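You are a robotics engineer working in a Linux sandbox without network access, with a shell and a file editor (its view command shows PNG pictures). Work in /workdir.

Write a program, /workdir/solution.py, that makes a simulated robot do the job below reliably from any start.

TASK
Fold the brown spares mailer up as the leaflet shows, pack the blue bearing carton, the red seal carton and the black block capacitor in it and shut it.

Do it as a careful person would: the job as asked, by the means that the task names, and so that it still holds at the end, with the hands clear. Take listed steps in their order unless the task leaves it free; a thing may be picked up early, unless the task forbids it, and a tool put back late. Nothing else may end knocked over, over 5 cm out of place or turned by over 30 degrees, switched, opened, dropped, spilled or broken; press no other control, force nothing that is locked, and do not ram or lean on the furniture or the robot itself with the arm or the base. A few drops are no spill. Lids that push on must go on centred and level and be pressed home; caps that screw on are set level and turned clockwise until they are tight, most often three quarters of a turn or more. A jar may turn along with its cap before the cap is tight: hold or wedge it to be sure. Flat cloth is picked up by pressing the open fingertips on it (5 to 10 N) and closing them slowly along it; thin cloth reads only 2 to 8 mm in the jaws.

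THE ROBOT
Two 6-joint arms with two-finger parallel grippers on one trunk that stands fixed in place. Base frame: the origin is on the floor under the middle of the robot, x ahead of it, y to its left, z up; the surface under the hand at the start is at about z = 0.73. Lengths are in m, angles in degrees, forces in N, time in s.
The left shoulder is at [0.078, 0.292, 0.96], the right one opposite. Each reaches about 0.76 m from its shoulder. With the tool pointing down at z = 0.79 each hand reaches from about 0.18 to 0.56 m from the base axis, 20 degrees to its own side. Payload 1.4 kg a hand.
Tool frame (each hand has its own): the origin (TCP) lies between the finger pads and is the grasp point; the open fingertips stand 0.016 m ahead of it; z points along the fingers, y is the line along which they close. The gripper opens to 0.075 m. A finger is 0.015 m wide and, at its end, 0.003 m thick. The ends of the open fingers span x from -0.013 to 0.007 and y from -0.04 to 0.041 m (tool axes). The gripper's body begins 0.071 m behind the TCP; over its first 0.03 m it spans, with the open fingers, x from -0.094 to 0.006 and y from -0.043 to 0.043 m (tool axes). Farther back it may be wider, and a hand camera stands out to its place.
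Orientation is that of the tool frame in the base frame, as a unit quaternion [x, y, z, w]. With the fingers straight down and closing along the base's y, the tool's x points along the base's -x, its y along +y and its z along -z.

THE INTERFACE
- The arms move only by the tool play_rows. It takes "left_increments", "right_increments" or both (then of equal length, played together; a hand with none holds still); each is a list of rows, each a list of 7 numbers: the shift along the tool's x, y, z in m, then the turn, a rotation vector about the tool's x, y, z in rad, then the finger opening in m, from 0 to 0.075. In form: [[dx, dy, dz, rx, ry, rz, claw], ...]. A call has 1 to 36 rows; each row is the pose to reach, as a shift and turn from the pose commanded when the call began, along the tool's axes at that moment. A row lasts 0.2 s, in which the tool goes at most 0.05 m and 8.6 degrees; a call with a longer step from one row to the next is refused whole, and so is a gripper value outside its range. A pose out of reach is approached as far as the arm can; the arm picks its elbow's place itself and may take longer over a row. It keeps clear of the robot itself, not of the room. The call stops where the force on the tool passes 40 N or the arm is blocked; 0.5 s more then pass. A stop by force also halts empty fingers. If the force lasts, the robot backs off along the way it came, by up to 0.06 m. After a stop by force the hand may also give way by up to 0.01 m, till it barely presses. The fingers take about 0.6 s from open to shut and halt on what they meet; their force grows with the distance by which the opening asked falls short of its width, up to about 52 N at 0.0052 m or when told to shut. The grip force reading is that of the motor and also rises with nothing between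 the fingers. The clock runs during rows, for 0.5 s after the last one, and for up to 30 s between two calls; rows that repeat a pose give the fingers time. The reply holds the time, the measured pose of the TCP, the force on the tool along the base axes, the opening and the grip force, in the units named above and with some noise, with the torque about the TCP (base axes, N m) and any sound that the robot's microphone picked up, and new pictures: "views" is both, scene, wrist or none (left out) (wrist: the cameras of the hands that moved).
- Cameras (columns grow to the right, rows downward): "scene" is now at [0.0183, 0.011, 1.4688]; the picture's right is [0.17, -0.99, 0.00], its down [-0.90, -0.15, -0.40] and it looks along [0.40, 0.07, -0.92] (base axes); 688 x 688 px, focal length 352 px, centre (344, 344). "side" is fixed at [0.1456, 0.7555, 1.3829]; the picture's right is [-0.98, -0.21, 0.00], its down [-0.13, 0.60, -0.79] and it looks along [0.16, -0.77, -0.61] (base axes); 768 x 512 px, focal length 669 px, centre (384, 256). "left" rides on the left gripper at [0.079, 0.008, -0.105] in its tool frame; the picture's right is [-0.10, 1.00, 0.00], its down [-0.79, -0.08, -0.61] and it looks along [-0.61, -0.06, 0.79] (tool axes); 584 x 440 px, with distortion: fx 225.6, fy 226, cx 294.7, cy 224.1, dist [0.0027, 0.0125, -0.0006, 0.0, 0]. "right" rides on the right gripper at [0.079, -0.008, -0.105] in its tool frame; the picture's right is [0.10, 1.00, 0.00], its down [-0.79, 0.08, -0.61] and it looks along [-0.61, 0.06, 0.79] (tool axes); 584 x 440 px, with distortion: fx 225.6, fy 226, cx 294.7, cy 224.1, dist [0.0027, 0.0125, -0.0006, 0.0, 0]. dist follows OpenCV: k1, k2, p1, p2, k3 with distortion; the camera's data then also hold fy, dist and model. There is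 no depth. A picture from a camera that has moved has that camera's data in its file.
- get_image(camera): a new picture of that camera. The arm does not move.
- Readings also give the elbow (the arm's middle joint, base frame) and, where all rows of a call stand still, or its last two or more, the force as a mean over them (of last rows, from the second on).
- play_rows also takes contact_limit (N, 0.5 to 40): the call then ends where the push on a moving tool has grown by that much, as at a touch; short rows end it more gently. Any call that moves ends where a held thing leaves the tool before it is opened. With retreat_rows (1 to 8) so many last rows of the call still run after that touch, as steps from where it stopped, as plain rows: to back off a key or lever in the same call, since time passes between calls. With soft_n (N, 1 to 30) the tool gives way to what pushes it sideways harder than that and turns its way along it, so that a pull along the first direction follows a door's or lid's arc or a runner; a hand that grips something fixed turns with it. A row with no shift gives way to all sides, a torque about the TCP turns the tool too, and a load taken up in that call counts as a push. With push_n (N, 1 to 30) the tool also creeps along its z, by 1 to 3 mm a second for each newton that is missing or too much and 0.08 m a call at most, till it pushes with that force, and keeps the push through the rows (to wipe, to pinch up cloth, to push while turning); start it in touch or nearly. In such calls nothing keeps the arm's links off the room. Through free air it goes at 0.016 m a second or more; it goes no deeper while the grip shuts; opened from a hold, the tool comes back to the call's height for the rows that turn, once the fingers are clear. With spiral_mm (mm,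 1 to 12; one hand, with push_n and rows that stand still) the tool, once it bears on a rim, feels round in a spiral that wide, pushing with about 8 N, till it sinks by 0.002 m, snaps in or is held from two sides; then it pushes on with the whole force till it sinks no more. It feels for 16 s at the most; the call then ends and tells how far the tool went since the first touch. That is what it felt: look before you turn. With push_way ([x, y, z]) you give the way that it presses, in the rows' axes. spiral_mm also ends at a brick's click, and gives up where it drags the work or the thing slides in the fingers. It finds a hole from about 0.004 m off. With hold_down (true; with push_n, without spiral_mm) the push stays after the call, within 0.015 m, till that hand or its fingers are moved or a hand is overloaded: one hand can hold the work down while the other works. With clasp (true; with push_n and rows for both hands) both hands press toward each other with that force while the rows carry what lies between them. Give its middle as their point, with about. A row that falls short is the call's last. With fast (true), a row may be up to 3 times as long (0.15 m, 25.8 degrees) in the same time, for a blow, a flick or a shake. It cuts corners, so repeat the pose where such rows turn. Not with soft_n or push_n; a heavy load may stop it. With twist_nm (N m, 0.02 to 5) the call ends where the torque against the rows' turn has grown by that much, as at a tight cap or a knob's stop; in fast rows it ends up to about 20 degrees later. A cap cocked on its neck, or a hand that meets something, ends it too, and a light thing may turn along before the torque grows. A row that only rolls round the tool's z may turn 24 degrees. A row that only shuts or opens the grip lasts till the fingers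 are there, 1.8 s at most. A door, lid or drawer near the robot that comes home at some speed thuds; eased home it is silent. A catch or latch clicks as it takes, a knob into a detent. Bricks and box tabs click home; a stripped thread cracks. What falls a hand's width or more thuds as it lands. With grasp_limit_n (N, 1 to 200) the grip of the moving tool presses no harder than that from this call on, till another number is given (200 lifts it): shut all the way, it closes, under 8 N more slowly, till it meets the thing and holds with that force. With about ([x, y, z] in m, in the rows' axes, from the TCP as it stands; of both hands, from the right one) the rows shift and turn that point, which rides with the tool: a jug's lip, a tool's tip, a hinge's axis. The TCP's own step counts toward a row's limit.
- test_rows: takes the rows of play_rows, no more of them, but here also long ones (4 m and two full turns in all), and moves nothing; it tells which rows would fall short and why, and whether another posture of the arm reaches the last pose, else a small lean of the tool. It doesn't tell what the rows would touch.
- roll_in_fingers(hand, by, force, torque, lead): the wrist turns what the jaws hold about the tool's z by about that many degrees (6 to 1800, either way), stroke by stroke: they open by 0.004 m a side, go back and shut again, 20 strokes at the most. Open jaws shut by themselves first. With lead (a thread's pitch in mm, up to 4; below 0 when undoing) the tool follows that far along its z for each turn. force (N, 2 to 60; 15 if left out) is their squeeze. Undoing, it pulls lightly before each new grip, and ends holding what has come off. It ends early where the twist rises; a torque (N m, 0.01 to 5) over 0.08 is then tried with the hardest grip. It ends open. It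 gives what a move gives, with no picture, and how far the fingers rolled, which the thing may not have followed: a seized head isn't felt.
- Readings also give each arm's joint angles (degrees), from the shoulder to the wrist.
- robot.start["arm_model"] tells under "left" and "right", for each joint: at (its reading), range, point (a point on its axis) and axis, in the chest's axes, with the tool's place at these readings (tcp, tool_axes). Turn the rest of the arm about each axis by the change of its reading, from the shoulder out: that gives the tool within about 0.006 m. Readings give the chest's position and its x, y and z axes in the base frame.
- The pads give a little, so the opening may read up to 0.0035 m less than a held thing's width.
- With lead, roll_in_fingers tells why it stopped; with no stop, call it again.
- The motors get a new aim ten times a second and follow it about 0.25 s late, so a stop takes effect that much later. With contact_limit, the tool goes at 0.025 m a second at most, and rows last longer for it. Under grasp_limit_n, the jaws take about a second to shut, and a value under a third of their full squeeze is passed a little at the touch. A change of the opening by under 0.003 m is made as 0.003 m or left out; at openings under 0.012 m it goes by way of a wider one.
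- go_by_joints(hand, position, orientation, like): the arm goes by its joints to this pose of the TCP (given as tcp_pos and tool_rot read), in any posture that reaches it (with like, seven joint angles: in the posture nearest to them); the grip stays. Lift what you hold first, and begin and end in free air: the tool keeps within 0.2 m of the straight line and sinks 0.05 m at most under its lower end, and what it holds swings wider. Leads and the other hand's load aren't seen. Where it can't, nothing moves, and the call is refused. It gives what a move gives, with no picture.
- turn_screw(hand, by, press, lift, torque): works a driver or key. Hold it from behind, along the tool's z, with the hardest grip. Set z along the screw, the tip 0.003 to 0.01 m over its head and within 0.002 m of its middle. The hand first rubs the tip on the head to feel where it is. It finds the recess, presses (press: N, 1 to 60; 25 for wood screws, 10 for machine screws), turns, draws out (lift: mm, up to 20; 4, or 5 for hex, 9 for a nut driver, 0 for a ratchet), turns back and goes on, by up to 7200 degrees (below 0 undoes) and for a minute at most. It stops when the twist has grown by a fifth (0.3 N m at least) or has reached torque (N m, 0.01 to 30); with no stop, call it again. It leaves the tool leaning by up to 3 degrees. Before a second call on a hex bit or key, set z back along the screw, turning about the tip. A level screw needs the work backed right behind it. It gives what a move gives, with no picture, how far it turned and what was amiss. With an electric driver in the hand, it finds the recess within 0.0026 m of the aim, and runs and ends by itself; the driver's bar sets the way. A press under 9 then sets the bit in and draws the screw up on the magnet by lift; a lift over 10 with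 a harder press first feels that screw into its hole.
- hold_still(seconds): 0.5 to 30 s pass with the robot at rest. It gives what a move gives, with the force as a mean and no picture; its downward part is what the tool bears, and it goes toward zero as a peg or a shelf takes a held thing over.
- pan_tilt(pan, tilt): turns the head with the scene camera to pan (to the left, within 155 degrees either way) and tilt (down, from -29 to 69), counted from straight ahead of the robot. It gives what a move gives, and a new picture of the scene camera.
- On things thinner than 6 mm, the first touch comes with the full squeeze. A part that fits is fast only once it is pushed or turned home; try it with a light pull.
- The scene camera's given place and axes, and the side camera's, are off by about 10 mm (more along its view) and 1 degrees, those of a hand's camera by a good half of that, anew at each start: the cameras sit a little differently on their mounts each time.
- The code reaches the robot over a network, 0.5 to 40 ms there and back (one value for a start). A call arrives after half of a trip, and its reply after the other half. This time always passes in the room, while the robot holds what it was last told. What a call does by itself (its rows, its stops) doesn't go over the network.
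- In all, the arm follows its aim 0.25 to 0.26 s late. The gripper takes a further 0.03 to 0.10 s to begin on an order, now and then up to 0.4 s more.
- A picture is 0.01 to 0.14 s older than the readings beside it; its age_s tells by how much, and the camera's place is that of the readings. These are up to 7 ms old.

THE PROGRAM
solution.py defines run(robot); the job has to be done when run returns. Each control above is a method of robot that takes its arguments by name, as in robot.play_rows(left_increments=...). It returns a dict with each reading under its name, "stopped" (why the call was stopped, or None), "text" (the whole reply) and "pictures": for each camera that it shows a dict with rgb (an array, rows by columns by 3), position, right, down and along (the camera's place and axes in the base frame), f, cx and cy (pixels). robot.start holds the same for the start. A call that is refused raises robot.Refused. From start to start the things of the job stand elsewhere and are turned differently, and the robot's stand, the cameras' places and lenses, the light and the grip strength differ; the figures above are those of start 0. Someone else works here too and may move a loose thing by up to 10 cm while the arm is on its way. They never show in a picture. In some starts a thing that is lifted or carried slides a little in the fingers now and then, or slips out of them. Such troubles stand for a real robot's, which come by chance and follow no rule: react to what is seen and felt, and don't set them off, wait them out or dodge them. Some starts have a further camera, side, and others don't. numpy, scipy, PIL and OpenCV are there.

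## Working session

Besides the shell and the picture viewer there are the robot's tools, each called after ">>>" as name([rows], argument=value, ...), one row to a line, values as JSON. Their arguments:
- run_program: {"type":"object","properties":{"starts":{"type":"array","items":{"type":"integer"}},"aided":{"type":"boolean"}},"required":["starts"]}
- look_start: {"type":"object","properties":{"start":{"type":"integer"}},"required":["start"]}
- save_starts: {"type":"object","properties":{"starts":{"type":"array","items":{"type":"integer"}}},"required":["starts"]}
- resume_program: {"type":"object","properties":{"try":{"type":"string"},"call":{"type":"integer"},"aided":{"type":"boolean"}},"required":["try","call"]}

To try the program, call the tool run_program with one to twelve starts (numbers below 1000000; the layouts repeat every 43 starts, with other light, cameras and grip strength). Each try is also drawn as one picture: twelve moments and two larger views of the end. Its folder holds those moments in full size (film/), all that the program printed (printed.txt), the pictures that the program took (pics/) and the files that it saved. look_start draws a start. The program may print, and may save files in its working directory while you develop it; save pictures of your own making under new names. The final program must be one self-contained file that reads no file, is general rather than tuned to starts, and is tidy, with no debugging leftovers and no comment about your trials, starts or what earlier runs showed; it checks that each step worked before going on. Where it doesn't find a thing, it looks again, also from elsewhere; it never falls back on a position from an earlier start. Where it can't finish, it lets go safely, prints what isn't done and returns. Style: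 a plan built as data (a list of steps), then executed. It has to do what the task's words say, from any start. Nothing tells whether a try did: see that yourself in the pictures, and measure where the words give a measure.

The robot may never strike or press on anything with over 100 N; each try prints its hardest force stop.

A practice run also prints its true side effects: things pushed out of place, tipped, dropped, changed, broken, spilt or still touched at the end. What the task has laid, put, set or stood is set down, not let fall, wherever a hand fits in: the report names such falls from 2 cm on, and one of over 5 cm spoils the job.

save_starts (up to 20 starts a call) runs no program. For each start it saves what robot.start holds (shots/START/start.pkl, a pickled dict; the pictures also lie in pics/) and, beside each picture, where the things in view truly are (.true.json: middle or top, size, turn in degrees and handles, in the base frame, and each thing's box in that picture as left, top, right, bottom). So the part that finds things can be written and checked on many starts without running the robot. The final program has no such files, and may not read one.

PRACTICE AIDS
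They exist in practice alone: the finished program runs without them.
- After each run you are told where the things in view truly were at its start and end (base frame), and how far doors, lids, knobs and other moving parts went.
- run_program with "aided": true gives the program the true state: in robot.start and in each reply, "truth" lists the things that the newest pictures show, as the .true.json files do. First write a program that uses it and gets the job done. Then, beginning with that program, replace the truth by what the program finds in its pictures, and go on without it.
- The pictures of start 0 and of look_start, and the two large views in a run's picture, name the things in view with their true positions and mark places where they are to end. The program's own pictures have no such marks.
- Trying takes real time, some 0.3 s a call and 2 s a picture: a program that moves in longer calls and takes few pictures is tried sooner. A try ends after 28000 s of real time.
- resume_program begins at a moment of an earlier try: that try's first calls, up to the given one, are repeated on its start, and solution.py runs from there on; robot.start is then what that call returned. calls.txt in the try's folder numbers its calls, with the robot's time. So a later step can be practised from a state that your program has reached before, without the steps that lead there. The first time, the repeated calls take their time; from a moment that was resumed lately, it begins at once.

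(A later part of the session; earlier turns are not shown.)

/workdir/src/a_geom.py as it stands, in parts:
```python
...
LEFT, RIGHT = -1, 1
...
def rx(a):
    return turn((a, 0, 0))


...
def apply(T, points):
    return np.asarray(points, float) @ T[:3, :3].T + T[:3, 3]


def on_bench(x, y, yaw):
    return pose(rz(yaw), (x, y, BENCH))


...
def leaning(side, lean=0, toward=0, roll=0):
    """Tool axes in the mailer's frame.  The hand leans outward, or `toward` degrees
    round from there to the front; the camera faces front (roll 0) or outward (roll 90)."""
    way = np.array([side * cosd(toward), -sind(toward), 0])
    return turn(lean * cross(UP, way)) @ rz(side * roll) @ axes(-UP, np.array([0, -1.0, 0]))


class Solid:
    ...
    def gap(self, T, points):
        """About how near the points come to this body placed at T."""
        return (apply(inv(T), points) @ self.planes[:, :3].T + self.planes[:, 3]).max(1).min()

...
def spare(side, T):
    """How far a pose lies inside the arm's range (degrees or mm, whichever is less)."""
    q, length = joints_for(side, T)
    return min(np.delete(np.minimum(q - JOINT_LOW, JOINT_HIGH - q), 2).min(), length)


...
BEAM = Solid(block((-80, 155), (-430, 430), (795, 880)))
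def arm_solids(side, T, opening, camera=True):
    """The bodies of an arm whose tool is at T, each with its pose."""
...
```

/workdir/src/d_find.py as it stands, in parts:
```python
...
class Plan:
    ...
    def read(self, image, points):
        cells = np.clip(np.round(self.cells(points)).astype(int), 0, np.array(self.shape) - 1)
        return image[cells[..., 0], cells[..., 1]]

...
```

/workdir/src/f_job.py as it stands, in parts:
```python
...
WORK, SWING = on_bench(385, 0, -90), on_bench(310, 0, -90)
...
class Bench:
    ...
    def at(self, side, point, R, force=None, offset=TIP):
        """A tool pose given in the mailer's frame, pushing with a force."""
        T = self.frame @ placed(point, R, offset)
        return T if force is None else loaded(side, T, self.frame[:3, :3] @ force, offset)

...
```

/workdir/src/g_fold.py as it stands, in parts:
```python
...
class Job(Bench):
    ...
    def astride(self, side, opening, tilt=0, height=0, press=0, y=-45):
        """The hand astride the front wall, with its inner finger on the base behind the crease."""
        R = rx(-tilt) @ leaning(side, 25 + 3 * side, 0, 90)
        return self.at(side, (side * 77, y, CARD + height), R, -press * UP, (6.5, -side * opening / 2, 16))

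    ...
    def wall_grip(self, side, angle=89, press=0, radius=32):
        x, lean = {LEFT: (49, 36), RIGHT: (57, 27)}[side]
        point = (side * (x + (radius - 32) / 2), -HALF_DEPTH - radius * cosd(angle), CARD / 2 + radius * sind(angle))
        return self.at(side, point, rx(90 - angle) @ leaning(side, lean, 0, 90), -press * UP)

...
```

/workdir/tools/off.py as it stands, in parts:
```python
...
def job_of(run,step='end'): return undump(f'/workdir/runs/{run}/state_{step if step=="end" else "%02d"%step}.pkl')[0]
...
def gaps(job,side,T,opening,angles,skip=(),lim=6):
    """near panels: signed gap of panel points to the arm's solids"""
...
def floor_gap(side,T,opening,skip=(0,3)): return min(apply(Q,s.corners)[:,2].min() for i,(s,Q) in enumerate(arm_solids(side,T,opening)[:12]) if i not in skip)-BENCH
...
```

```bash
cd /workdir; cat src/e_arms.py; cat dev/x.py; cat dev/hook.py; cat tools/pry.py
```

```text
# ---------------------------------------------------------------- the robot

SCENE = 0
CAMERAS = {SCENE: "scene", **HAND}
SAG = np.array([0, 0.07, 0.04, 0.4, 0, 0])


class Failed(Exception):
    """A step did not come out as it should."""


def expect(condition, complaint):
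    if not condition:
        raise Failed(complaint)


def sag(side, q):
    """How far the joints give under the arm's weight beyond what their motors read."""
    T, places, ways = arm_at(side, q)
    centres = np.array([places[1:3].mean(0), places[2:4].mean(0), places[3], places[4], apply(T, (-35, 0, -100))])
    masses = np.array([1.5, 1.2, 0.5, 0.5, 1.0]) * (np.array([1, 2, 2, 3, 5]) >= np.arange(6)[:, None])
    levers = masses @ centres - masses.sum(1, keepdims=True) * places
    return SAG * -9.8e-3 * np.cross(ways, levers)[:, 2]


class Calibration:
    """Learns from pictures of the flat blank how the joints and the cameras really sit."""

    def __init__(self):
        self.joints = {side: np.zeros(6) for side in SIDES}
        self.mounts = {camera: np.zeros(6) for camera in CAMERAS}
        self.frames, self.sightings = [], []

    def true_tool(self, side, reading):
        q = joints_for(side, reading)[0]
        return arm_at(side, q + self.joints[side] + sag(side, q))[0]

    def tool_to_ask(self, side, T):
        q = joints_for(side, T)[0]
        return T @ inv(arm_at(side, q)[0]) @ arm_at(side, q - self.joints[side] - sag(side, q))[0]

    def camera(self, camera, given, reading):
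        if camera != SCENE:
            given = self.true_tool(camera, reading) @ inv(reading) @ given
        return given @ nudge(self.mounts[camera])

    def add(self, view, seen_from, covariance):
        """Notes from where a camera sees the blank, as it lies at the last of the frames."""
        noise = covariance + np.diag([0.4] * 3 + [0.15] * 3) ** 2
        self.sightings.append((view.camera, view.given, view.reading, len(self.frames) - 1,
                               inv(self.frames[-1]) @ seen_from, inv(np.linalg.cholesky(noise))))

    def solve(self):
        """Fits joints, mounts and frames to all sightings; returns how well these agree."""
        start = [frame.copy() for frame in self.frames]
        spread = np.array([3] * 12 + [12, 12, 12, 1.5, 1.5, 1.5] + [8, 8, 8, 1, 1, 1] * 2 + [100] * 3 * len(start))

        def misses(v):
            self.joints = dict(zip(SIDES, v[:12].reshape(2, 6)))
            self.mounts = dict(zip((SCENE, *SIDES), v[12:30].reshape(3, 6)))
            self.frames = [frame @ nudge((x, y, 0, 0, 0, yaw)) for frame, (x, y, yaw) in zip(start, v[30:].reshape(-1, 3))]
            return np.concatenate([v / spread] + [scale @ nudge_of(inv(self.camera(*taken)) @ self.frames[number] @ seen)
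                                                  for *taken, number, seen, scale in self.sightings])

        def weigh(miss, part):
            sizes = (miss[len(spread):].reshape(-1, 6) ** 2).mean(1)
            return np.r_[np.ones(len(spread)), np.repeat(1 / (1 + part * sizes / 4), 6)]

        v = np.r_[[*self.joints.values(), *(self.mounts[c] for c in (SCENE, *SIDES))]].ravel()
        v = np.r_[v, np.zeros(3 * len(start))]
        for _ in range(3):
            v = gauss_newton(misses, v, weigh)[0]
        return np.sqrt((misses(v)[len(spread):].reshape(-1, 6) ** 2).mean(1))


class Arms:
    """Moves and reads the robot in corrected poses.  A waypoint is a pose, an opening or a pair of both."""

    def __init__(self, robot):
        self.robot, self.reply = robot, robot.start
        self.calibration, self.hues = Calibration(), {}
        self.asked = {side: self.reading(side) for side in SIDES}
        self.claw = {side: min(self.opening(side), 75) for side in SIDES}
        self.clicks = 0

    def call(self, name, **arguments):
        try:
            self.reply = getattr(self.robot, name)(**arguments)
        except self.robot.Refused as refusal:
            raise Failed(f"the robot refused a move ({refusal})")
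        self.clicks += "click" in str(self.reply.get("heard", ""))

    def reading(self, side):
        return pose(Rotation.from_quat(self.reply[HAND[side] + "_tool_rot"]).as_matrix(),
                    np.multiply(self.reply[HAND[side] + "_tcp_pos"], 1000))

    def tool(self, side):
        return self.calibration.true_tool(side, self.reading(side))

    def aim(self, side):
        return self.calibration.true_tool(side, self.asked[side])

    def opening(self, side):
        return self.reply[HAND[side] + "_opening"] * 1000

    def squeeze(self, side):
        return self.reply[HAND[side] + "_finger_force"]

    def force(self, side):
        return np.array(self.reply[HAND[side] + "_force"])

    def completed(self, side, waypoint, T, opening):
        """The pose and the opening to ask for at a waypoint, which keeps what it does not tell."""
        if np.isscalar(waypoint):
            return T, waypoint
        if isinstance(waypoint, tuple):
            waypoint, opening = waypoint
        return self.calibration.tool_to_ask(side, waypoint), opening

    def rows(self, paths, speed, spin):
        """The waypoints of the hands cut into rows that keep in step, and for each row its waypoint's number."""
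        last = {side: (self.asked[side], self.claw[side]) for side in paths}
        rows, numbers = {side: [] for side in paths}, []
        for i in range(max(map(len, paths.values()))):
            ends = {side: self.completed(side, path[min(i, len(path) - 1)], *last[side]) for side, path in paths.items()}
            legs = [nudge_of(inv(last[side][0]) @ ends[side][0]) for side in paths]
            count = int(np.ceil(max(max(norm(leg[:3]) / speed, norm(leg[3:]) / spin, 0.1) for leg in legs) / 0.2))
            for side in paths:
                (A, a), (B, b) = last[side], ends[side]
                rows[side] += [(between(A, B, k / count), a + (b - a) * k / count) for k in range(1, count + 1)]
            last, numbers = ends, numbers + [i] * count
        return rows, numbers

    def anchor(self, side, T):
        """Tells the robot anew which pose a hand is asked to hold; rows count from there."""
        try:
            self.call("go_by_joints", hand=HAND[side], position=(T[:3, 3] / 1000).tolist(),
                      orientation=Rotation.from_matrix(T[:3, :3]).as_quat().tolist(), like=self.reply[HAND[side] + "_joint angles"])
        except Failed:
            T = self.reading(side)
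        self.asked[side] = self.reading(side) if self.reply["stopped"] else T

    def play(self, rows, **options):
        """Plays rows of poses and openings.  Returns the number of the row in which they were stopped and why, or None."""
        for first in range(0, len(rows[min(rows)]), 36):
            increments = {}
            for side, steps in rows.items():
                back = inv(self.asked[side])
                increments[HAND[side] + "_increments"] = [
                    [*map(float, nudge_of(back @ T) * np.repeat([1e-3, np.pi / 180], 3)), float(np.clip(claw, 0, 75)) / 1000]
                    for T, claw in steps[first:first + 36]]
            self.call("play_rows", **increments, **options)
            why = self.reply["stopped"]
            row = re.search(r"row (\d+)", why or "")
            count = min(first + (int(row[1]) if row else 36), len(steps))
            for side, steps in rows.items():
                self.asked[side], self.claw[side] = steps[count - 1]
            if why:
                for side in sorted(SIDES, key=lambda side: side not in rows):
                    self.anchor(side, self.reading(side) if side in rows else self.asked[side])
                return count - 1, why
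            for side in [side for side in rows if any(key.startswith(HAND[side]) and "out of reach" in key for key in self.reply)]:
                pushing = norm(self.force(side)) > 6 and spare(side, self.asked[side]) > 3
                self.anchor(side, self.asked[side] if pushing else self.reading(side))
        return None

    def move(self, paths, speed=150, spin=35, dwell=0, may_stop=False, laden=False, **options):
        """Plays the waypoints of one hand or both, and returns whether they were played to the end.  Card that snaps
        away from the fingers stops the robot as a lost load would; only a laden hand takes that for one."""
        for _ in range(4):
            rows, numbers = self.rows(paths, speed, spin)
            stop = self.play({side: steps + steps[-1:] * dwell for side, steps in rows.items()}, **options)
            if stop is None:
                return True
            row, why = stop
            if laden or "left the tool" not in why:
                break
            number = numbers[min(row, len(numbers) - 1)]
            paths = {side: path[min(number, len(path) - 1):] for side, path in paths.items()}
        expect(may_stop, why)
        return False

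    def view(self, camera):
        view = View(self.robot.get_image(camera=CAMERAS[camera])["pictures"][CAMERAS[camera]])
        view.camera, view.reading = camera, None if camera == SCENE else self.reading(camera)
        view.pose = self.calibration.camera(camera, view.given, view.reading)
        view.blockers = [(BEAM, np.eye(4))] + [body for side in SIDES for body in
                                               arm_solids(side, self.tool(side), self.opening(side), side != camera)]
        if camera not in self.hues:
            self.hues[camera] = guess_hues(view)
        view.bench, view.card = self.hues[camera]
        return view
STOP=7
def EXTRA(job):
    spy=job.arms.robot; job.attempt=0
    def tell(side):
        spy.get_image(camera='scene'); A=true_angles(job); m=spy.now().get('m',{}); o=job.arms.opening(side); T=inv(job.frame)@job.arms.tool(side)
        a,b=apply(T,(6.5,-side*o/2,16)),apply(T,(6.5,side*o/2,16))
        return f" w{A.get('front',-99):.1f}{'t%s'%m['tilt'] if m.get('tilt') else ''} {o:.1f}/{job.arms.squeeze(side):.0f}({a[1]:.0f},{a[2]:.1f},{b[2]:.1f},F{job.arms.force(side)[2]:.0f})"
    for lim,F,t0 in ((9,16,-2.6),(14,26,-2.6),(6,16,-2.6),(20,30,-2.6)):
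        job.hover(); side=RIGHT
        try: height,y=job.grip_edge(side,t0,67.5)
        except Failed as e: print('grip',e); job.recover(); continue
        out=f'{lim},{F},{t0}: y{y:.0f}'+tell(side); press=PRY
        for k,tilt in enumerate((-1,2,5,7,9,9,11)):
            press=np.clip(press+0.7*(F-job.arms.force(side)[2]),10,36)
            job.go(side,job.astride(side,job.arms.opening(side),tilt,height,press,y),spin=12,dwell=1,may_stop=True,grasp_limit_n=lim if k else GENTLE)
            out+=tell(side)
            if job.arms.squeeze(side)<2: break
        print(out)
        job.lift_off(side,0)


# ======================================================== dev hook
import pickle, sys, time, io, traceback
np.set_printoptions(precision=1, suppress=True, linewidth=200, legacy="1.25")
_G = globals()
def _known():
    K = {id(v): ('g', k) for k, v in _G.items() if isinstance(v, (type, Part)) and getattr(v, '__module__', None) == Part.__module__}
    for i, s in enumerate(_SOLIDS): K[id(s)] = ('s', i)
    return K
_SOLIDS = [BEAM, LIMB, *PALM, *CAMERA_MOUNT, *WRIST, *FINGER[-1], *FINGER[1]]
def dump(obj, fn, robot=None):
    K = _known(); K[id(robot)] = ('r', 0) if robot is not None else None
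    class P(pickle.Pickler):
        def persistent_id(s, o): return K.get(id(o))
    with open(fn, 'wb') as f: P(f).dump(obj)
def undump(fn, robot=None):
    class U(pickle.Unpickler):
        def persistent_load(s, p): return _G[p[1]] if p[0] == 'g' else _SOLIDS[p[1]] if p[0] == 's' else robot
    return U(open(fn, 'rb')).load()
_vi = View.__init__
def _vinit(s, pic): _vi(s, pic); s.raw = np.asarray(pic['rgb'], np.uint8)
View.__init__ = _vinit
View.__getstate__ = lambda s: {k: v for k, v in s.__dict__.items() if k != 'rgb'}
def _vset(s, d): s.floor = 0; s.__dict__.update(d); s.rgb = cv2.GaussianBlur(s.raw.astype(np.float32), (0, 0), 0.6)
View.__setstate__ = _vset
def short(n):
    if isinstance(n, tuple): return ''.join(w[0] for w in n[0].split()) + 'LR'[n[1] > 0]
    return n
def tname(n):
    if isinstance(n, tuple): return HAND[n[1]] + ' ' + {'wing': 'lid wing', 'outer': 'outer wall', 'top': 'wall top', 'inner': 'inner wall'}.get(n[0], n[0])
    return {'front': 'front wall', 'back': 'back wall', 'tuck': 'tuck flap'}.get(n, n)
class Spy:
    def __init__(s, robot): s.r = robot; s.n = 0; s.truth = {}; s.fresh = {}; s.Refused = robot.Refused; s.start = robot.start; s.note(robot.start); s.log = []
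    def note(s, r):
        if 'truth' in r and r.get('pictures'):
            for t in r['truth']:
                n = t['name'].replace('brown spares mailer', 'm'); s.truth[n] = t; s.fresh[n] = getattr(s, 'moves', 0)
    def __getattr__(s, name):
        if name in ('moves',): return 0
        f = getattr(s.r, name)
        def call(**kw):
            try: r = f(**kw)
            except s.Refused as e: print(f'   [{s.n}] REFUSED', name, str(e)[:150]); raise
            s.n += 1
            if name != 'get_image': s.moves += 1
            s.note(r); s.log.append((s.n, name, kw, {k: v for k, v in r.items() if k not in ('pictures', 'text', 'truth')}))
            for k, v in r.items():
                if 'out of reach' in k: print(f'   [{s.n}] REACH', k[:5], str(v)[:110])
            if r.get('stopped') and 'as much as' not in r['stopped']: print(f'   [{s.n}] STOP', r['stopped'][11:72])
            if r.get('heard'): print(f'   [{s.n}] heard', r['heard'])
            return r
        return call
    def now(s): return {n: t for n, t in s.truth.items() if s.fresh[n] == s.moves}
def true_angles(job): T = job.arms.robot.now(); return {n: T['m ' + tname(n)]['now'] for n in PANELS if 'm ' + tname(n) in T}
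def state(job):
    T = job.arms.robot.now(); A = true_angles(job); m = T.get('m')
    out = f'{job.frame[0,3]:.0f},{job.frame[1,3]:.0f},{yaw_of(job.frame):.0f}'
    if m: out += f'/{m["centre"][0]*1e3:.0f},{m["centre"][1]*1e3:.0f},{m["yaw"]:.0f}' + (f',t{m["tilt"]}' if m.get('tilt') else '')
    for n, a in job.angles.items():
        if n in getattr(job, 'creases', ()) or abs(a - A.get(n, a)) > 5: out += f' {short(n)}{a:.0f}' + (f'/{A[n]:.0f}' if n in A else '')
    return out
def peek(job, tag=''):
    job.arms.robot.get_image(camera='scene'); print('    ', tag, state(job))
def _note(job, tag):
    if not NOTES(job.stepno): return
    spy = job.arms.robot; [spy.get_image(camera=c) for c in NOTECAMS]; A = true_angles(job); m = spy.now().get('m', {}); old = getattr(job, '_old', {}); job._old = {**old, **A}
    hands = ' '.join(f'{HAND[g][0]}{job.arms.opening(g):.1f}' + str(np.round(job.frame[:3, :3].T @ job.arms.force(g)).astype(int).tolist()).replace(' ', '') for g in SIDES if norm(job.arms.force(g)) > 3 or 0.5 < job.arms.opening(g) < 70)
    print(f'   [{spy.n}] {tag}:', *(f'{short(n)}{a:.0f}' for n, a in A.items() if abs(a - old.get(n, 0)) > (1 if n in ('back', 'front') else 3)), f't{m["tilt"]}' if m.get('tilt') else '', hands)
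Job.note = _note
NOTES = lambda i: True
_locate = Job.locate
def _spylocate(job, creases=(), *a, **k):
    job.creases = dict(creases); _locate(job, creases, *a, **k); job._old = {**getattr(job, '_old', {}), **true_angles(job)}; job.seen = state(job)
    if CHEAT:
        A = true_angles(job); m = job.arms.robot.now().get('m'); job.angles.update(A)
        if m and hasattr(job, 'gauge'):
            T = job.gauge @ on_bench(m['centre'][0] * 1e3, m['centre'][1] * 1e3, m['yaw']); d = apart(T, job.frame)
            if d[0] > 4 or d[1] > 2.5: print('   frame off', np.round(d, 1), '-> truth'); job.frame = T
Job.locate = _spylocate
_flat = Bench.find_flat
def _spyflat(job):
    _flat(job); m = job.arms.robot.now().get('m')
    if m: job.gauge = job.frame @ inv(on_bench(m['centre'][0] * 1e3, m['centre'][1] * 1e3, m['yaw']))
    if NOTES(job.stepno): print('   flat', state(job))
Bench.find_flat = _spyflat
CHEAT = False
NOTES = lambda i: i == 7 or i > 14
_views = Bench.views
def _spyviews(job, *a, **k):
    V = _views(job, *a, **k); spy = job.arms.robot
    if KEEP and job.stepno >= KEEP[0]: dump(dict(views=V, frame=job.frame, angles=dict(job.angles), truth=spy.now(), step=job.stepname, creases=getattr(job, 'creases', {}), gauge=getattr(job, 'gauge', None), caller=sys._getframe(1).f_code.co_name), f'look_{spy.n:03d}.pkl')
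    return V
Bench.views = _spyviews
RESUME = None; STOP = None; KEEP = (2,); EXTRA = None
class Halt(Exception): pass
def _wrap(i, name, step):
    def action(job, *arguments):
        spy = job.arms.robot; job.stepno, job.stepname = i, name
        rep = job.arms.reply; job.arms.reply = {k: v for k, v in rep.items() if k != 'pictures'}
        if not job.attempt: dump((job, spy.n), f'state_{i:02d}.pkl', spy)
        if i == STOP: raise Halt()
        n0 = spy.n
        try: step(job, *arguments)
        except Exception as e:
            if not isinstance(e, Failed): print(traceback.format_exc()[-400:])
            _spyviews(job); print(f'{i} [{n0}-{spy.n}] FAIL', state(job), end=' :: ')
            if not RETRY(i): print(e); raise Halt()
            raise
        if VERBOSE(i) and spy.n > n0: print(f'{i} [{n0}] {name[:20]}: {job.__dict__.pop("seen", "")}')
    return action
def run(robot):
    spy = Spy(robot); first = 0
    if robot.start['t'] > 0.5:
        import glob
        for fn in sorted(glob.glob('/workdir/runs/*/state_[0-9][0-9].pkl'), reverse=True):
            try: job, n = undump(fn, spy)
            except Exception: continue
            r = job.arms.reply
            if abs(r['t'] - robot.start['t']) < 0.6 and all(norm(np.subtract(r[k], robot.start[k])) < 0.002 for k in ('left_tcp_pos', 'right_tcp_pos')): break
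        else: raise RuntimeError('no state')
        first = [s[0] for s in PLAN].index(job.stepname) if job.stepname in [s[0] for s in PLAN] else int(fn[-6:-4])
        print('resume', fn[14:], first); spy.n = n; job.arms.reply = robot.start
    else: job = Job(spy)
    for k, v in Job(spy).__dict__.items(): job.__dict__.setdefault(k, v)
    PLAN[:] = [(name, _wrap(i, name, step), *a) for i, (name, step, *a) in enumerate(PLAN)]
    try: print('UNDONE', execute(job, first)[:1])
    except Halt: pass
    except Exception: print(traceback.format_exc()[-600:])
    if EXTRA: EXTRA(job)
    _spyviews(job); job.arms.reply = {k: v for k, v in job.arms.reply.items() if k != 'pictures'}
    dump((job, spy.n), 'state_end.pkl', spy); pickle.dump(spy.log, open('log.pkl', 'wb'))
VERBOSE = lambda i: i > 5
RETRY = lambda i: True
NOTECAMS = ('scene',)
exec(open('/workdir/tools/off.py').read())
import os
def grips_of(run,lim=900):
    j,n0=undump(f'runs/{run}/state_07.pkl'); n1=undump(f'runs/{run}/state_08.pkl')[1] if os.path.exists(f'runs/{run}/state_08.pkl') else 9999
    L=[(n,d['frame']) for n,d in looks(run) if n>n0 and d['caller']!='locate']; out=''; last={}
    for n,nm,kw,r in logof(run):
        if nm=='play_rows' and n0<n<=n1 and len([k for k in kw if 'increments' in k])==1:
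            F=([f for m,f in L if m>=n]+[j.frame])[0] if n1==9999 or n<L[-1][0] else j.frame
            j.arms.reply=r; g=LEFT if 'left_increments' in kw else RIGHT; o=j.arms.opening(g); T=inv(F)@j.arms.tool(g)
            if kw[HAND[g]+'_increments'][-1][6]>0.06: last[g]=(n,T,j.arms.force(g)); continue
            inner=apply(T,(6.5,-g*o/2,16)); outer=apply(T,(6.5,g*o/2,16))
            if g in last:
                m,P,f=last.pop(g); a,b=apply(P,(6.5,-g*37.5,16)),apply(P,(6.5,g*37.5,16)); out+=f"\n   [{m}] {HAND[g][0]} ({a[1]:.0f},{a[2]:.1f},{b[2]:.1f},F{f[2]:.0f}):"
            out+=f" {o:.1f}/{j.arms.squeeze(g):.0f}({inner[1]:.0f},{inner[2]:.1f},{outer[2]:.1f},F{j.arms.force(g)[2]:.0f})"
    print(run,f'x{j.frame[0,3]:.0f} yaw{yaw_of(j.frame):.0f} edge{j.span()[0]:.0f}',out[:lim])
```

```bash
cd /workdir; cat src/a_geom.py; cat src/b_model.py; cat tools/off.py
```

```text
"""Folds the spares mailer, packs the three parts in it and shuts it.

Lengths are in mm, angles in degrees, forces in N.  A side is -1 (left) or +1 (right).
The mailer's frame has x to its right, y toward its lid and z up from the bench.
"""
import re
from collections import Counter
from itertools import product, takewhile

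import cv2
import numpy as np
from scipy.spatial import ConvexHull
from scipy.spatial.transform import Rotation

LEFT, RIGHT = -1, 1
SIDES = (LEFT, RIGHT)
HAND = {LEFT: "left", RIGHT: "right"}
BENCH = 730.0
TIP = (0, 0, 16)
UP = np.array([0, 0, 1.0])
inv = np.linalg.inv
norm = np.linalg.norm


# ---------------------------------------------------------------- geometry

def sind(a):
    return np.sin(np.radians(a))


def cosd(a):
    return np.cos(np.radians(a))


def atan2d(y, x):
    return np.degrees(np.arctan2(y, x))


def wrap(a, period=360):
    return (a + period / 2) % period - period / 2


def unit(v):
    v = np.asarray(v, float)
    return v / (norm(v, axis=-1, keepdims=True) + 1e-12)


def cross(a, b):
    return np.array([a[1] * b[2] - a[2] * b[1], a[2] * b[0] - a[0] * b[2], a[0] * b[1] - a[1] * b[0]])


def turn(vector):
    """Rotation matrix of a rotation vector."""
    x, y, z = np.radians(vector)
    angle = np.sqrt(x * x + y * y + z * z) + 1e-12
    k = np.array([[0, -z, y], [z, 0, -x], [-y, x, 0]]) / angle
    return np.eye(3) + np.sin(angle) * k + (1 - np.cos(angle)) * k @ k


def turn_of(R):
    return Rotation.from_matrix(R[:3, :3]).as_rotvec(degrees=True)


def rx(a):
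    return turn((a, 0, 0))


def ry(a):
    return turn((0, a, 0))


def rz(a):
    return turn((0, 0, a))


def pose(R=np.eye(3), p=(0, 0, 0)):
    T = np.eye(4)
    T[:3, :3], T[:3, 3] = R, p
    return T


def shift(x=0, y=0, z=0):
    return pose(p=(x, y, z))


def about(R, point):
    """The motion that turns by R about a point."""
    point = np.asarray(point, float)
    return pose(R, point - R @ point)


def nudge(v):
    """The small motion of a shift and a rotation vector."""
    return pose(turn(v[3:]), v[:3])


def nudge_of(T):
    return np.r_[T[:3, 3], turn_of(T)]


def between(A, B, part):
    """The pose that lies that part of the way from A to B."""
    return pose(A[:3, :3] @ turn(part * turn_of(inv(A) @ B)), A[:3, 3] + part * (B - A)[:3, 3])


def apply(T, points):
    return np.asarray(points, float) @ T[:3, :3].T + T[:3, 3]


def on_bench(x, y, yaw):
    return pose(rz(yaw), (x, y, BENCH))


def yaw_of(T):
    return atan2d(T[1, 0], T[0, 0])


def axes(z, x):
    """Tool axes with the fingers along z and the camera toward x."""
    z = unit(z)
    x = unit(x - z * (z @ x))
    return np.column_stack([x, cross(z, x), z])


def placed(point, R, offset=TIP):
    """The tool pose with axes R that has its point `offset` at `point`."""
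    return pose(R, np.asarray(point, float) - R @ offset)


def leaning(side, lean=0, toward=0, roll=0):
    """Tool axes in the mailer's frame.  The hand leans outward, or `toward` degrees
    round from there to the front; the camera faces front (roll 0) or outward (roll 90)."""
    way = np.array([side * cosd(toward), -sind(toward), 0])
    return turn(lean * cross(UP, way)) @ rz(side * roll) @ axes(-UP, np.array([0, -1.0, 0]))


class Solid:
    """A convex body."""

    def __init__(self, corners):
        self.corners = np.array(corners, float)
        self.planes = np.unique(ConvexHull(self.corners).equations.round(5), axis=0)
        pairs = self.corners[:, None] * 2 / 3 + self.corners / 3
        self.points = pairs.reshape(-1, 3)[np.unique((pairs / 14).round().reshape(-1, 3), axis=0, return_index=True)[1]]
        self.points = np.vstack([self.corners, self.points])

    def gap(self, T, points):
        """About how near the points come to this body placed at T."""
        return (apply(inv(T), points) @ self.planes[:, :3].T + self.planes[:, 3]).max(1).min()

    def hit(self, T, origin, rays, grown=0.0):
        """How far each ray goes till it meets this body placed at T (inf if it misses)."""
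        normals = self.planes[:, :3] @ T[:3, :3].T
        outside = normals @ (origin - T[:3, 3]) + self.planes[:, 3] - grown
        slope = rays @ normals.T
        t = -outside / np.where(np.abs(slope) < 1e-9, 1e-9, slope)
        enter = np.where(slope < 0, t, 0).max(1)
        leave = np.where(slope >= 0, t, np.inf).min(1)
        return np.where(enter < leave, enter, np.inf)


def block(xs, ys, zs):
    return [(x, y, z) for x in xs for y in ys for z in zs]


def drum(axis, centre, radius, ends):
    ring = [[centre[0] + radius * cosd(a), centre[1] + radius * sind(a)] for a in range(0, 360, 36)]
    return [p[:axis] + [end] + p[axis:] for p in ring for end in ends]


# ---------------------------------------------------------------- the arms

JOINT_LOW = np.array([-148, -88, 2, -88, 2, -118.0])
JOINT_HIGH = np.array([173, 118, 175, 88, 178, 118.0])
JOINT_STIFFNESS = np.array([330, 360, 450, 16, 14, 11.0]) * 1000
UPPER_ARM, FOREARM, ELBOW_BEND, WRIST_LINK = 264.0, 252.3, 13.76, 73.9
HAND_LENGTH, HAND_OFFSET, FULL_SPAN = 166.3, 44.2, 514.0


def shoulder(side):
    return np.array([60, -300 * side, 960.0])


def joints_for(side, T):
    """Joint angles of a tool pose, and the length that the arm has to spare."""
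    x, z = T[:3, 0], T[:3, 2]
    d = T[:3, 3] - HAND_LENGTH * z - HAND_OFFSET * x - shoulder(side)
    bearing = atan2d(d[1], d[0])
    out, across = np.array([cosd(bearing), sind(bearing), 0]), np.array([-sind(bearing), cosd(bearing), 0])
    u = unit([z @ out, z[2]])
    r, h = np.hypot(d[0], d[1]) - 20 - WRIST_LINK * u[0], d[2] - WRIST_LINK * u[1]
    span = np.clip(np.hypot(r, h), 100, FULL_SPAN)
    elbow = np.degrees(np.arccos((span ** 2 - UPPER_ARM ** 2 - FOREARM ** 2) / (2 * UPPER_ARM * FOREARM)))
    q2 = atan2d(r, h) - atan2d(FOREARM * sind(elbow), UPPER_ARM + FOREARM * cosd(elbow))
    q3 = elbow + ELBOW_BEND
    q4 = atan2d(u[0], u[1]) % 360 - q2 - q3
    q5 = 90 - side * np.degrees(np.arcsin(np.clip(z @ across, -1, 1)))
    pivot = unit(cross(across, z))
    q6 = side * atan2d(cross(pivot, x) @ z, pivot @ x)
    return np.array([side * bearing, q2, q3, q4, q5, q6]), FULL_SPAN - np.hypot(r, h)


def arm_at(side, q):
    """Tool pose, joint places and joint axes of an arm with joint angles q."""
    out = np.array([cosd(side * q[0]), sind(side * q[0]), 0])
    across = cross(UP, out)

    def way(a):
        return sind(a) * out + cosd(a) * UP

    first = shoulder(side) + 20 * out
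    elbow = first + UPPER_ARM * way(q[1])
    fourth = elbow + FOREARM * way(q[1] + q[2] - ELBOW_BEND)
    u = way(q[1] + q[2] + q[3])
    wrist, pivot = fourth + WRIST_LINK * u, cross(across, u)
    z = sind(q[4]) * u + side * cosd(q[4]) * across
    x = cosd(q[5]) * pivot + side * sind(q[5]) * cross(z, pivot)
    T = pose(np.column_stack([x, cross(z, x), z]), wrist + HAND_LENGTH * z + HAND_OFFSET * x)
    return (T, np.array([shoulder(side), first, elbow, fourth, wrist, wrist]),
            np.array([side * UP, across, across, across, side * pivot, side * z]))


def spare(side, T):
    """How far a pose lies inside the arm's range (degrees or mm, whichever is less)."""
    q, length = joints_for(side, T)
    return min(np.delete(np.minimum(q - JOINT_LOW, JOINT_HIGH - q), 2).min(), length)


def loaded(side, T, force, offset=TIP):
    """The pose to command so that the soft arm, held at T, pushes with `force`."""
    q = joints_for(side, T)[0]
    _, places, ways = arm_at(side, q)
    torques = np.cross(ways, apply(T, offset) - places) @ force
    return arm_at(side, q + np.degrees(torques / JOINT_STIFFNESS))[0]


def finger_part(rows, way):
    return Solid([(x, way * y, z) for z, x0, x1, thick in rows for x in (x0, x1) for y in (0, thick)])


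FINGER_ROWS = ((16, -7, 6.5, 3), (0, -17, 7, 5), (-10, -27, 7, 7), (-30, -46, 7, 15),
               (-42, -60, 7, 20), (-52, -77, 7, 24), (-58, -96, 7, 25), (-71, -96, 7, 25))
FINGER = {way: [finger_part(FINGER_ROWS[a:b], way) for a, b in ((0, 3), (2, 5), (4, 8))] for way in (-1, 1)}
PALM = [Solid(block((-97, 10), (-50, 50), (-90, -71))), Solid(drum(2, (-44, 0), 31, (-200, -90)))]
CAMERA_MOUNT = [Solid(block((-15, 80), (-10, 10), (-134, -122))), Solid(block((66, 103), (-22, 22), (-140, -102)))]
WRIST = [Solid(drum(0, (0, 0), 32, (-92, -36)) + block((-92, -36), (-32, 32), (-50,))),
         Solid(drum(1, (0, -74), 36, (-38, 38)) + block((-40, 30), (-38, 38), (-44,)))]
LIMB = Solid(drum(2, (0, 0), 45, (-25, 270)))
BEAM = Solid(block((-80, 155), (-430, 430), (795, 880)))


def arm_solids(side, T, opening, camera=True):
    """The bodies of an arm whose tool is at T, each with its pose."""
    _, places, ways = arm_at(side, joints_for(side, T)[0])

    def link(start, end, origin):
        u = unit(places[end] - places[start])
        return pose(np.column_stack([cross(ways[1], u), ways[1], u]), places[origin])

    return ([(s, T @ shift(y=way * opening / 2)) for way in (-1, 1) for s in FINGER[way]]
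            + [(s, T) for s in PALM + (CAMERA_MOUNT if camera else [])]
            + [(s, link(3, 4, 4)) for s in WRIST] + [(LIMB, link(2, 3, 2)), (LIMB, link(1, 2, 1))])


# ---------------------------------------------------------------- the mailer

CARD = 3.0
HALF_WIDTH, HALF_DEPTH, WALL_TOP = 93.3, 51.6, 64.5
LID_HINGE, LID_HALF, LID_END = 114.5, 82.2, 214.0
EAR_HINGE = 90.0
CREASE_MOMENTS = ((0, 14.5, 90, 175), (0, 1.05, 1.2, 2.1))


class Panel:
    """A stiff part of the blank: its outline as it lies flat, and the crease that it hangs on."""

    def __init__(self, outline, parent=None, hinge=(0, 0), axis=(0, 0)):
        self.parent, self.hinge, self.axis = parent, np.array([*hinge, 0.0]), np.array([*axis, 0.0])
        self.outline = np.array(outline, float)
        self.solid = Solid([(x, y, z) for x, y in outline for z in (-CARD / 2, CARD / 2)])
        self.width = np.ptp(self.outline @ self.axis[:2])
        rim = []
        for a, b in zip(self.outline, np.roll(self.outline, -1, axis=0)):
            count, along = int(round(norm(b - a) / 7)), unit(b - a)
            out = np.array([along[1], -along[0]])
            out *= np.sign(out @ (a - self.outline.mean(0)))
            rim += [(*(a + (b - a) * (i + 0.5) / count), 0, *along, 0, *out, 0) for i in range(count)]
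        self.rim = np.array(rim).reshape(-1, 3, 3)


def oblong(x0, x1, y0, y1):
    return [(x0, y0), (x1, y0), (x1, y1), (x0, y1)]


def make_panels():
    ear = ((90, 54), (137, 55), (137, 97), (112, 110), (90, 111))
    wing = ((82.2, 115.4), (103, 122.6), (122, 138.4), (135.7, 159), (135.7, 187), (82.2, 207))
    tuck = ((77.7, 214), (77.7, 249), (71.6, 264), (56.5, 270))
    inner = ((163.1, -48.5), (223, -45.7), (223, 45.7), (163.1, 48.5))
    panels = {"base": Panel(oblong(-HALF_WIDTH, HALF_WIDTH, -HALF_DEPTH, HALF_DEPTH))}
    for wall, end in (("front", -1), ("back", 1)):
        panels[wall] = Panel(oblong(-90, 90, end * HALF_DEPTH, end * LID_HINGE), "base", (0, end * HALF_DEPTH), (end, 0))
    panels["lid"] = Panel(oblong(-LID_HALF, LID_HALF, LID_HINGE, LID_END), "back", (0, LID_HINGE), (1, 0))
    panels["tuck"] = Panel(list(tuck) + [(-x, y) for x, y in tuck[::-1]], "lid", (0, LID_END), (1, 0))
    for side in SIDES:
        for name, outline, parent, hinge in (
                ("front ear", [(x, -y - (y > 100)) for x, y in ear], "front", EAR_HINGE),
                ("back ear", ear, "back", EAR_HINGE),
                ("wing", wing, "lid", LID_HALF),
                ("outer", oblong(HALF_WIDTH, 156.3, -52.6, 52.6), "base", HALF_WIDTH),
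                ("top", oblong(156.3, 163.1, -49, 49), ("outer", side), 156.3),
                ("inner", inner, ("top", side), 163.1)):
            panels[name, side] = Panel([(side * x, y) for x, y in outline], parent, (side * hinge, 0), (0, -side))
    return panels


PANELS = make_panels()


def unfold(angles, names=PANELS):
    """Where the panels are in the mailer's frame, given the angles of the creases."""
    poses = {None: shift(z=CARD / 2)}

    def place(name):
        if name not in poses:
            panel = PANELS[name]
            poses[name] = place(panel.parent) @ about(turn(angles.get(name, 0) * panel.axis), panel.hinge)
        return poses[name]

    return {name: place(name) for name in names}


def panel_pose(name, angles):
    return unfold(angles, [name])[name]


def spot(name, angles, point):
    """Where a point of the flat blank has got to."""
    return apply(panel_pose(name, angles), point)


def effort(name, angles, point):
    """The force at a point of a panel that bends its crease on, at first elastically and then for good."""
    panel, angle = PANELS[name], angles[name]
    lever = norm(cross(panel.axis, np.array([*point, 0]) - panel.hinge))
    return panel_pose(name, angles)[:3, 2] * panel.width * np.interp(angle, *CREASE_MOMENTS) / lever
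import glob,sys,json,time
_src='\n\n'.join(open(f).read() for f in sorted(glob.glob('/workdir/src/*.py')))+open('/workdir/dev/hook.py').read()
exec(compile(_src,'src','exec'))
def overlay(v,fit=None,S=2,crop=None,k=0):
    im=cv2.resize(((v.rgb/255.)**.7*255).astype('uint8'),None,fx=S,fy=S,interpolation=cv2.INTER_CUBIC)
    if fit:
        o=fit.outlines[k]; w=fit.weights[sum(len(x.owner) for x in fit.outlines[:k]):]
        for p,k,c in zip(o.pixels,w,o.on_card): cv2.circle(im,tuple(int(x) for x in np.round(((p+.5)*S-.5)*8)),8,((0,255,255) if c else (0,255,0)) if k>.3 else (255,0,0),-1,shift=3)
    if crop: im=im[int(crop[1]*S):int(crop[3]*S),int(crop[0]*S):int(crop[2]*S)]
    return im
def save(ims,cols,fn='/tmp/a.png'):
    ims=list(ims); h=max(i.shape[0] for i in ims); w=max(i.shape[1] for i in ims); ims=[np.pad(i,((0,h-i.shape[0]),(0,w-i.shape[1]),(0,0))) for i in ims]; ims+=[ims[0]*0]*(-len(ims)%cols)
    cv2.imwrite(fn,np.vstack([np.hstack(ims[k:k+cols]) for k in range(0,len(ims),cols)])[...,::-1])
def job_of(run,step='end'): return undump(f'/workdir/runs/{run}/state_{step if step=="end" else "%02d"%step}.pkl')[0]
def looks(run): return [(int(f[-7:-4]),undump(f)) for f in sorted(glob.glob(f'/workdir/runs/{run}/look_*.pkl'))]
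def gaps(job,side,T,opening,angles,skip=(),lim=6):
    """near panels: signed gap of panel points to the arm's solids"""
    out={}
    for n,P in unfold(angles).items():
        if n in skip: continue
        p=PANELS[n]; xs=np.mgrid[p.outline[:,0].min():p.outline[:,0].max()+1:3,p.outline[:,1].min():p.outline[:,1].max()+1:3].reshape(2,-1).T
        xs=np.c_[xs,np.zeros(len(xs))]; xs=xs[(xs@p.solid.planes[:,:3].T+p.solid.planes[:,3]).max(1)<=0.01]; xs=np.vstack([xs,p.rim[:,0]])
        pts=apply(job.frame@P,xs); g=[s.gap(Q,pts)-1.5 for s,Q in arm_solids(side,T,opening)]
        if min(g)<lim: out[short(n)]=(round(min(g)),int(np.argmin(g)))
    return out
def logof(run): return pickle.load(open(f'/workdir/runs/{run}/log.pkl','rb'))
def dense(n,step=4):
    p=PANELS[n]; xs=np.mgrid[p.outline[:,0].min():p.outline[:,0].max()+1:step,p.outline[:,1].min():p.outline[:,1].max()+1:step].reshape(2,-1).T
    xs=np.c_[xs,np.zeros(len(xs))]; xs=xs[(xs@p.solid.planes[:,:3].T+p.solid.planes[:,3]).max(1)<=0.01]; return np.vstack([xs,p.rim[:,0]])
DENSE={n:dense(n,8) for n in PANELS}
def cloud(angles,names,frame=WORK): return np.vstack([apply(frame@P,DENSE[n]) for n,P in unfold(angles,names).items()])
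def clear(side,T,opening,pts,skip=()): return min(s.gap(Q,pts) for i,(s,Q) in enumerate(arm_solids(side,T,opening)[:12]) if i not in skip)-1.5
def floor_gap(side,T,opening,skip=(0,3)): return min(apply(Q,s.corners)[:,2].min() for i,(s,Q) in enumerate(arm_solids(side,T,opening)[:12]) if i not in skip)-BENCH
def show(run,a,b,step):
    j=job_of(run,step); F=j.frame
    for n,nm,kw,r in logof(run):
        if nm=='play_rows' and a<=n<=b:
            j.arms.reply=r; o=f'{n} '
            for g in SIDES:
                if HAND[g]+'_increments' in kw: o+=f"{HAND[g][0]}{np.round(apply(inv(F),apply(j.arms.tool(g),TIP))).astype(int).tolist()} o{j.arms.opening(g):.1f} g{j.arms.squeeze(g):.0f} F{np.round(F[:3,:3].T@j.arms.force(g)).astype(int).tolist()} "
            print(o.replace(', ',','))
def wshow(run,a,b,step):
    j=job_of(run,step)
    for n,nm,kw,r in logof(run):
        if nm=='play_rows' and a<=n<=b:
            j.arms.reply=r; o=f'{n} '
            for g in SIDES:
                if HAND[g]+'_increments' in kw: o+=f"{HAND[g][0]}{np.round(apply(j.arms.tool(g),TIP)-(0,0,BENCH)).astype(int).tolist()} o{j.arms.opening(g):.1f} g{j.arms.squeeze(g):.0f} F{np.round(j.arms.force(g)).astype(int).tolist()} "
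            print(o.replace(', ',','))
def view_of(run,pic,step='end',opening=62):
    j=job_of(run,step); d=json.load(open(f'/workdir/runs/{run}/pics/{pic}.json')); d['rgb']=cv2.imread(f'/workdir/runs/{run}/pics/{pic}.png')[...,::-1]
    v=View(d); side=LEFT if 'left' in pic else RIGHT; o=[w for w in looks(run)[0][1]['views'] if w.camera==side][0]
    v.camera=side; v.reading=v.given@inv(inv(o.reading)@o.given); c=j.arms.calibration; v.pose=c.camera(side,v.given,v.reading)
    v.blockers=[(BEAM,np.eye(4))]+arm_solids(side,c.true_tool(side,v.reading),opening,False); v.bench,v.card=j.arms.hues[side]; return v
```

```bash
cd /workdir; cat > /tmp/c.py <<'E'
exec(open('/workdir/tools/off.py').read())
j=job_of('096_start102',7)
def hh(A,oa,B,ob):
    a=arm_solids(LEFT,A,oa); b=arm_solids(RIGHT,B,ob)
    pa=np.vstack([apply(P,s.points) for s,P in a]); pb=np.vstack([apply(P,s.points) for s,P in b])
    return min(min(s.gap(P,pb) for s,P in a),min(s.gap(P,pa) for s,P in b))
def beam(side,T,o): return BEAM.gap(np.eye(4),np.vstack([apply(P,s.points) for s,P in arm_solids(side,T,o)]))
for fx in (345,365,410):
  j.frame=on_bench(fx,0,-90)
  for t in (22,30):
    for lean in (22,36):
        out=[]
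        for y,z,o in ((-126,1.5,75),(-100,10,75),(-68,28,75),(-68,28,5)):
            T=j.at(LEFT,(-54,y,z),rx(t)@leaning(LEFT,lean,0,90),None,(6.5,-o/2,16))
            out.append(f'sp{spare(LEFT,T):.0f} b{beam(LEFT,T,o):.0f} fl{floor_gap(LEFT,T,o,range(6)):.0f} '+'/'.join(f'{hh(T,o,j.at(RIGHT,(x,-45,3),rx(-6)@leaning(RIGHT,l,0,90),None,(6.5,-35,16)),70):.0f}' for x,l in ((77,28),(57,28),(40,36))))
        print(fx,t,lean,' | '.join(out))
  for x,l in ((77,28),(57,28),(40,36)):
    T=j.at(RIGHT,(x,-45,3),rx(-6)@leaning(RIGHT,l,0,90),None,(6.5,-35,16)); print('  R',x,l,round(spare(RIGHT,T)),round(beam(RIGHT,T,70)),round(floor_gap(RIGHT,T,70,range(6))),gaps(j,RIGHT,T,70,{'front':75},('base',),12))
j.frame=WORK; print(hh(j.wall_grip(LEFT),3,j.wall_grip(RIGHT),3), hh(j.astride(LEFT,75,2),75,j.astride(RIGHT,70,9),70))
E
python /tmp/c.py
```

```text
345 22 22 sp71 b-4 fl70 8/-4/-6 | sp74 b22 fl79 10/-3/-7 | sp74 b43 fl97 7/-8/-7 | sp76 b27 fl84 7/-8/-7
345 22 36 sp48 b-8 fl43 33/18/16 | sp54 b18 fl52 32/18/19 | sp63 b44 fl70 32/16/14 | sp55 b23 fl57 32/16/14
345 30 22 sp63 b-17 fl64 10/-4/-6 | sp65 b9 fl72 9/-3/-4 | sp71 b39 fl90 9/-7/-5 | sp66 b12 fl73 7/-9/-8
345 30 36 sp37 b-23 fl43 37/20/16 | sp43 b3 fl51 34/23/20 | sp52 b35 fl69 31/15/13 | sp43 b8 fl52 31/15/13
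  R 77 28 63 39 63 {'front': (5, 0), 'feR': (8, 0)}
  R 57 28 64 38 63 {'front': (5, 0)}
  R 40 36 58 38 43 {'front': (5, 0), 'feR': (10, 6)}
365 22 22 sp72 b16 fl70 8/-4/-6 | sp75 b41 fl79 10/-3/-7 | sp72 b41 fl97 7/-8/-7 | sp76 b42 fl84 7/-8/-7
365 22 36 sp50 b12 fl43 33/18/16 | sp56 b38 fl52 32/18/19 | sp65 b43 fl70 32/16/14 | sp58 b42 fl57 32/16/14
365 30 22 sp63 b3 fl64 10/-4/-6 | sp66 b25 fl72 9/-3/-4 | sp72 b42 fl90 9/-7/-5 | sp66 b26 fl73 7/-9/-8
365 30 36 sp39 b-3 fl43 37/20/16 | sp44 b23 fl51 34/23/20 | sp54 b43 fl69 31/15/13 | sp45 b28 fl52 31/15/13
  R 77 28 62 37 63 {'front': (5, 0), 'feR': (8, 0)}
  R 57 28 63 37 63 {'front': (5, 0)}
  R 40 36 57 37 43 {'front': (5, 0), 'feR': (10, 6)}
410 22 22 sp73 b39 fl70 8/-4/-6 | sp70 b39 fl79 10/-3/-7 | sp67 b39 fl97 7/-8/-7 | sp70 b39 fl84 7/-8/-7
410 22 36 sp56 b39 fl43 33/18/16 | sp61 b39 fl52 32/18/19 | sp63 b40 fl70 32/16/14 | sp63 b40 fl57 32/16/14
410 30 22 sp64 b39 fl64 10/-4/-6 | sp67 b39 fl72 9/-3/-4 | sp66 b39 fl90 9/-7/-5 | sp68 b39 fl73 7/-9/-8
410 30 36 sp44 b33 fl43 37/20/16 | sp49 b39 fl51 34/23/20 | sp58 b40 fl69 31/15/13 | sp50 b39 fl52 31/15/13
  R 77 28 61 35 63 {'front': (5, 0), 'feR': (8, 0)}
  R 57 28 62 34 63 {'front': (5, 0)}
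  R 40 36 56 34 43 {'front': (5, 0), 'feR': (10, 6)}
19.798086378697178 26.944285708188154
```

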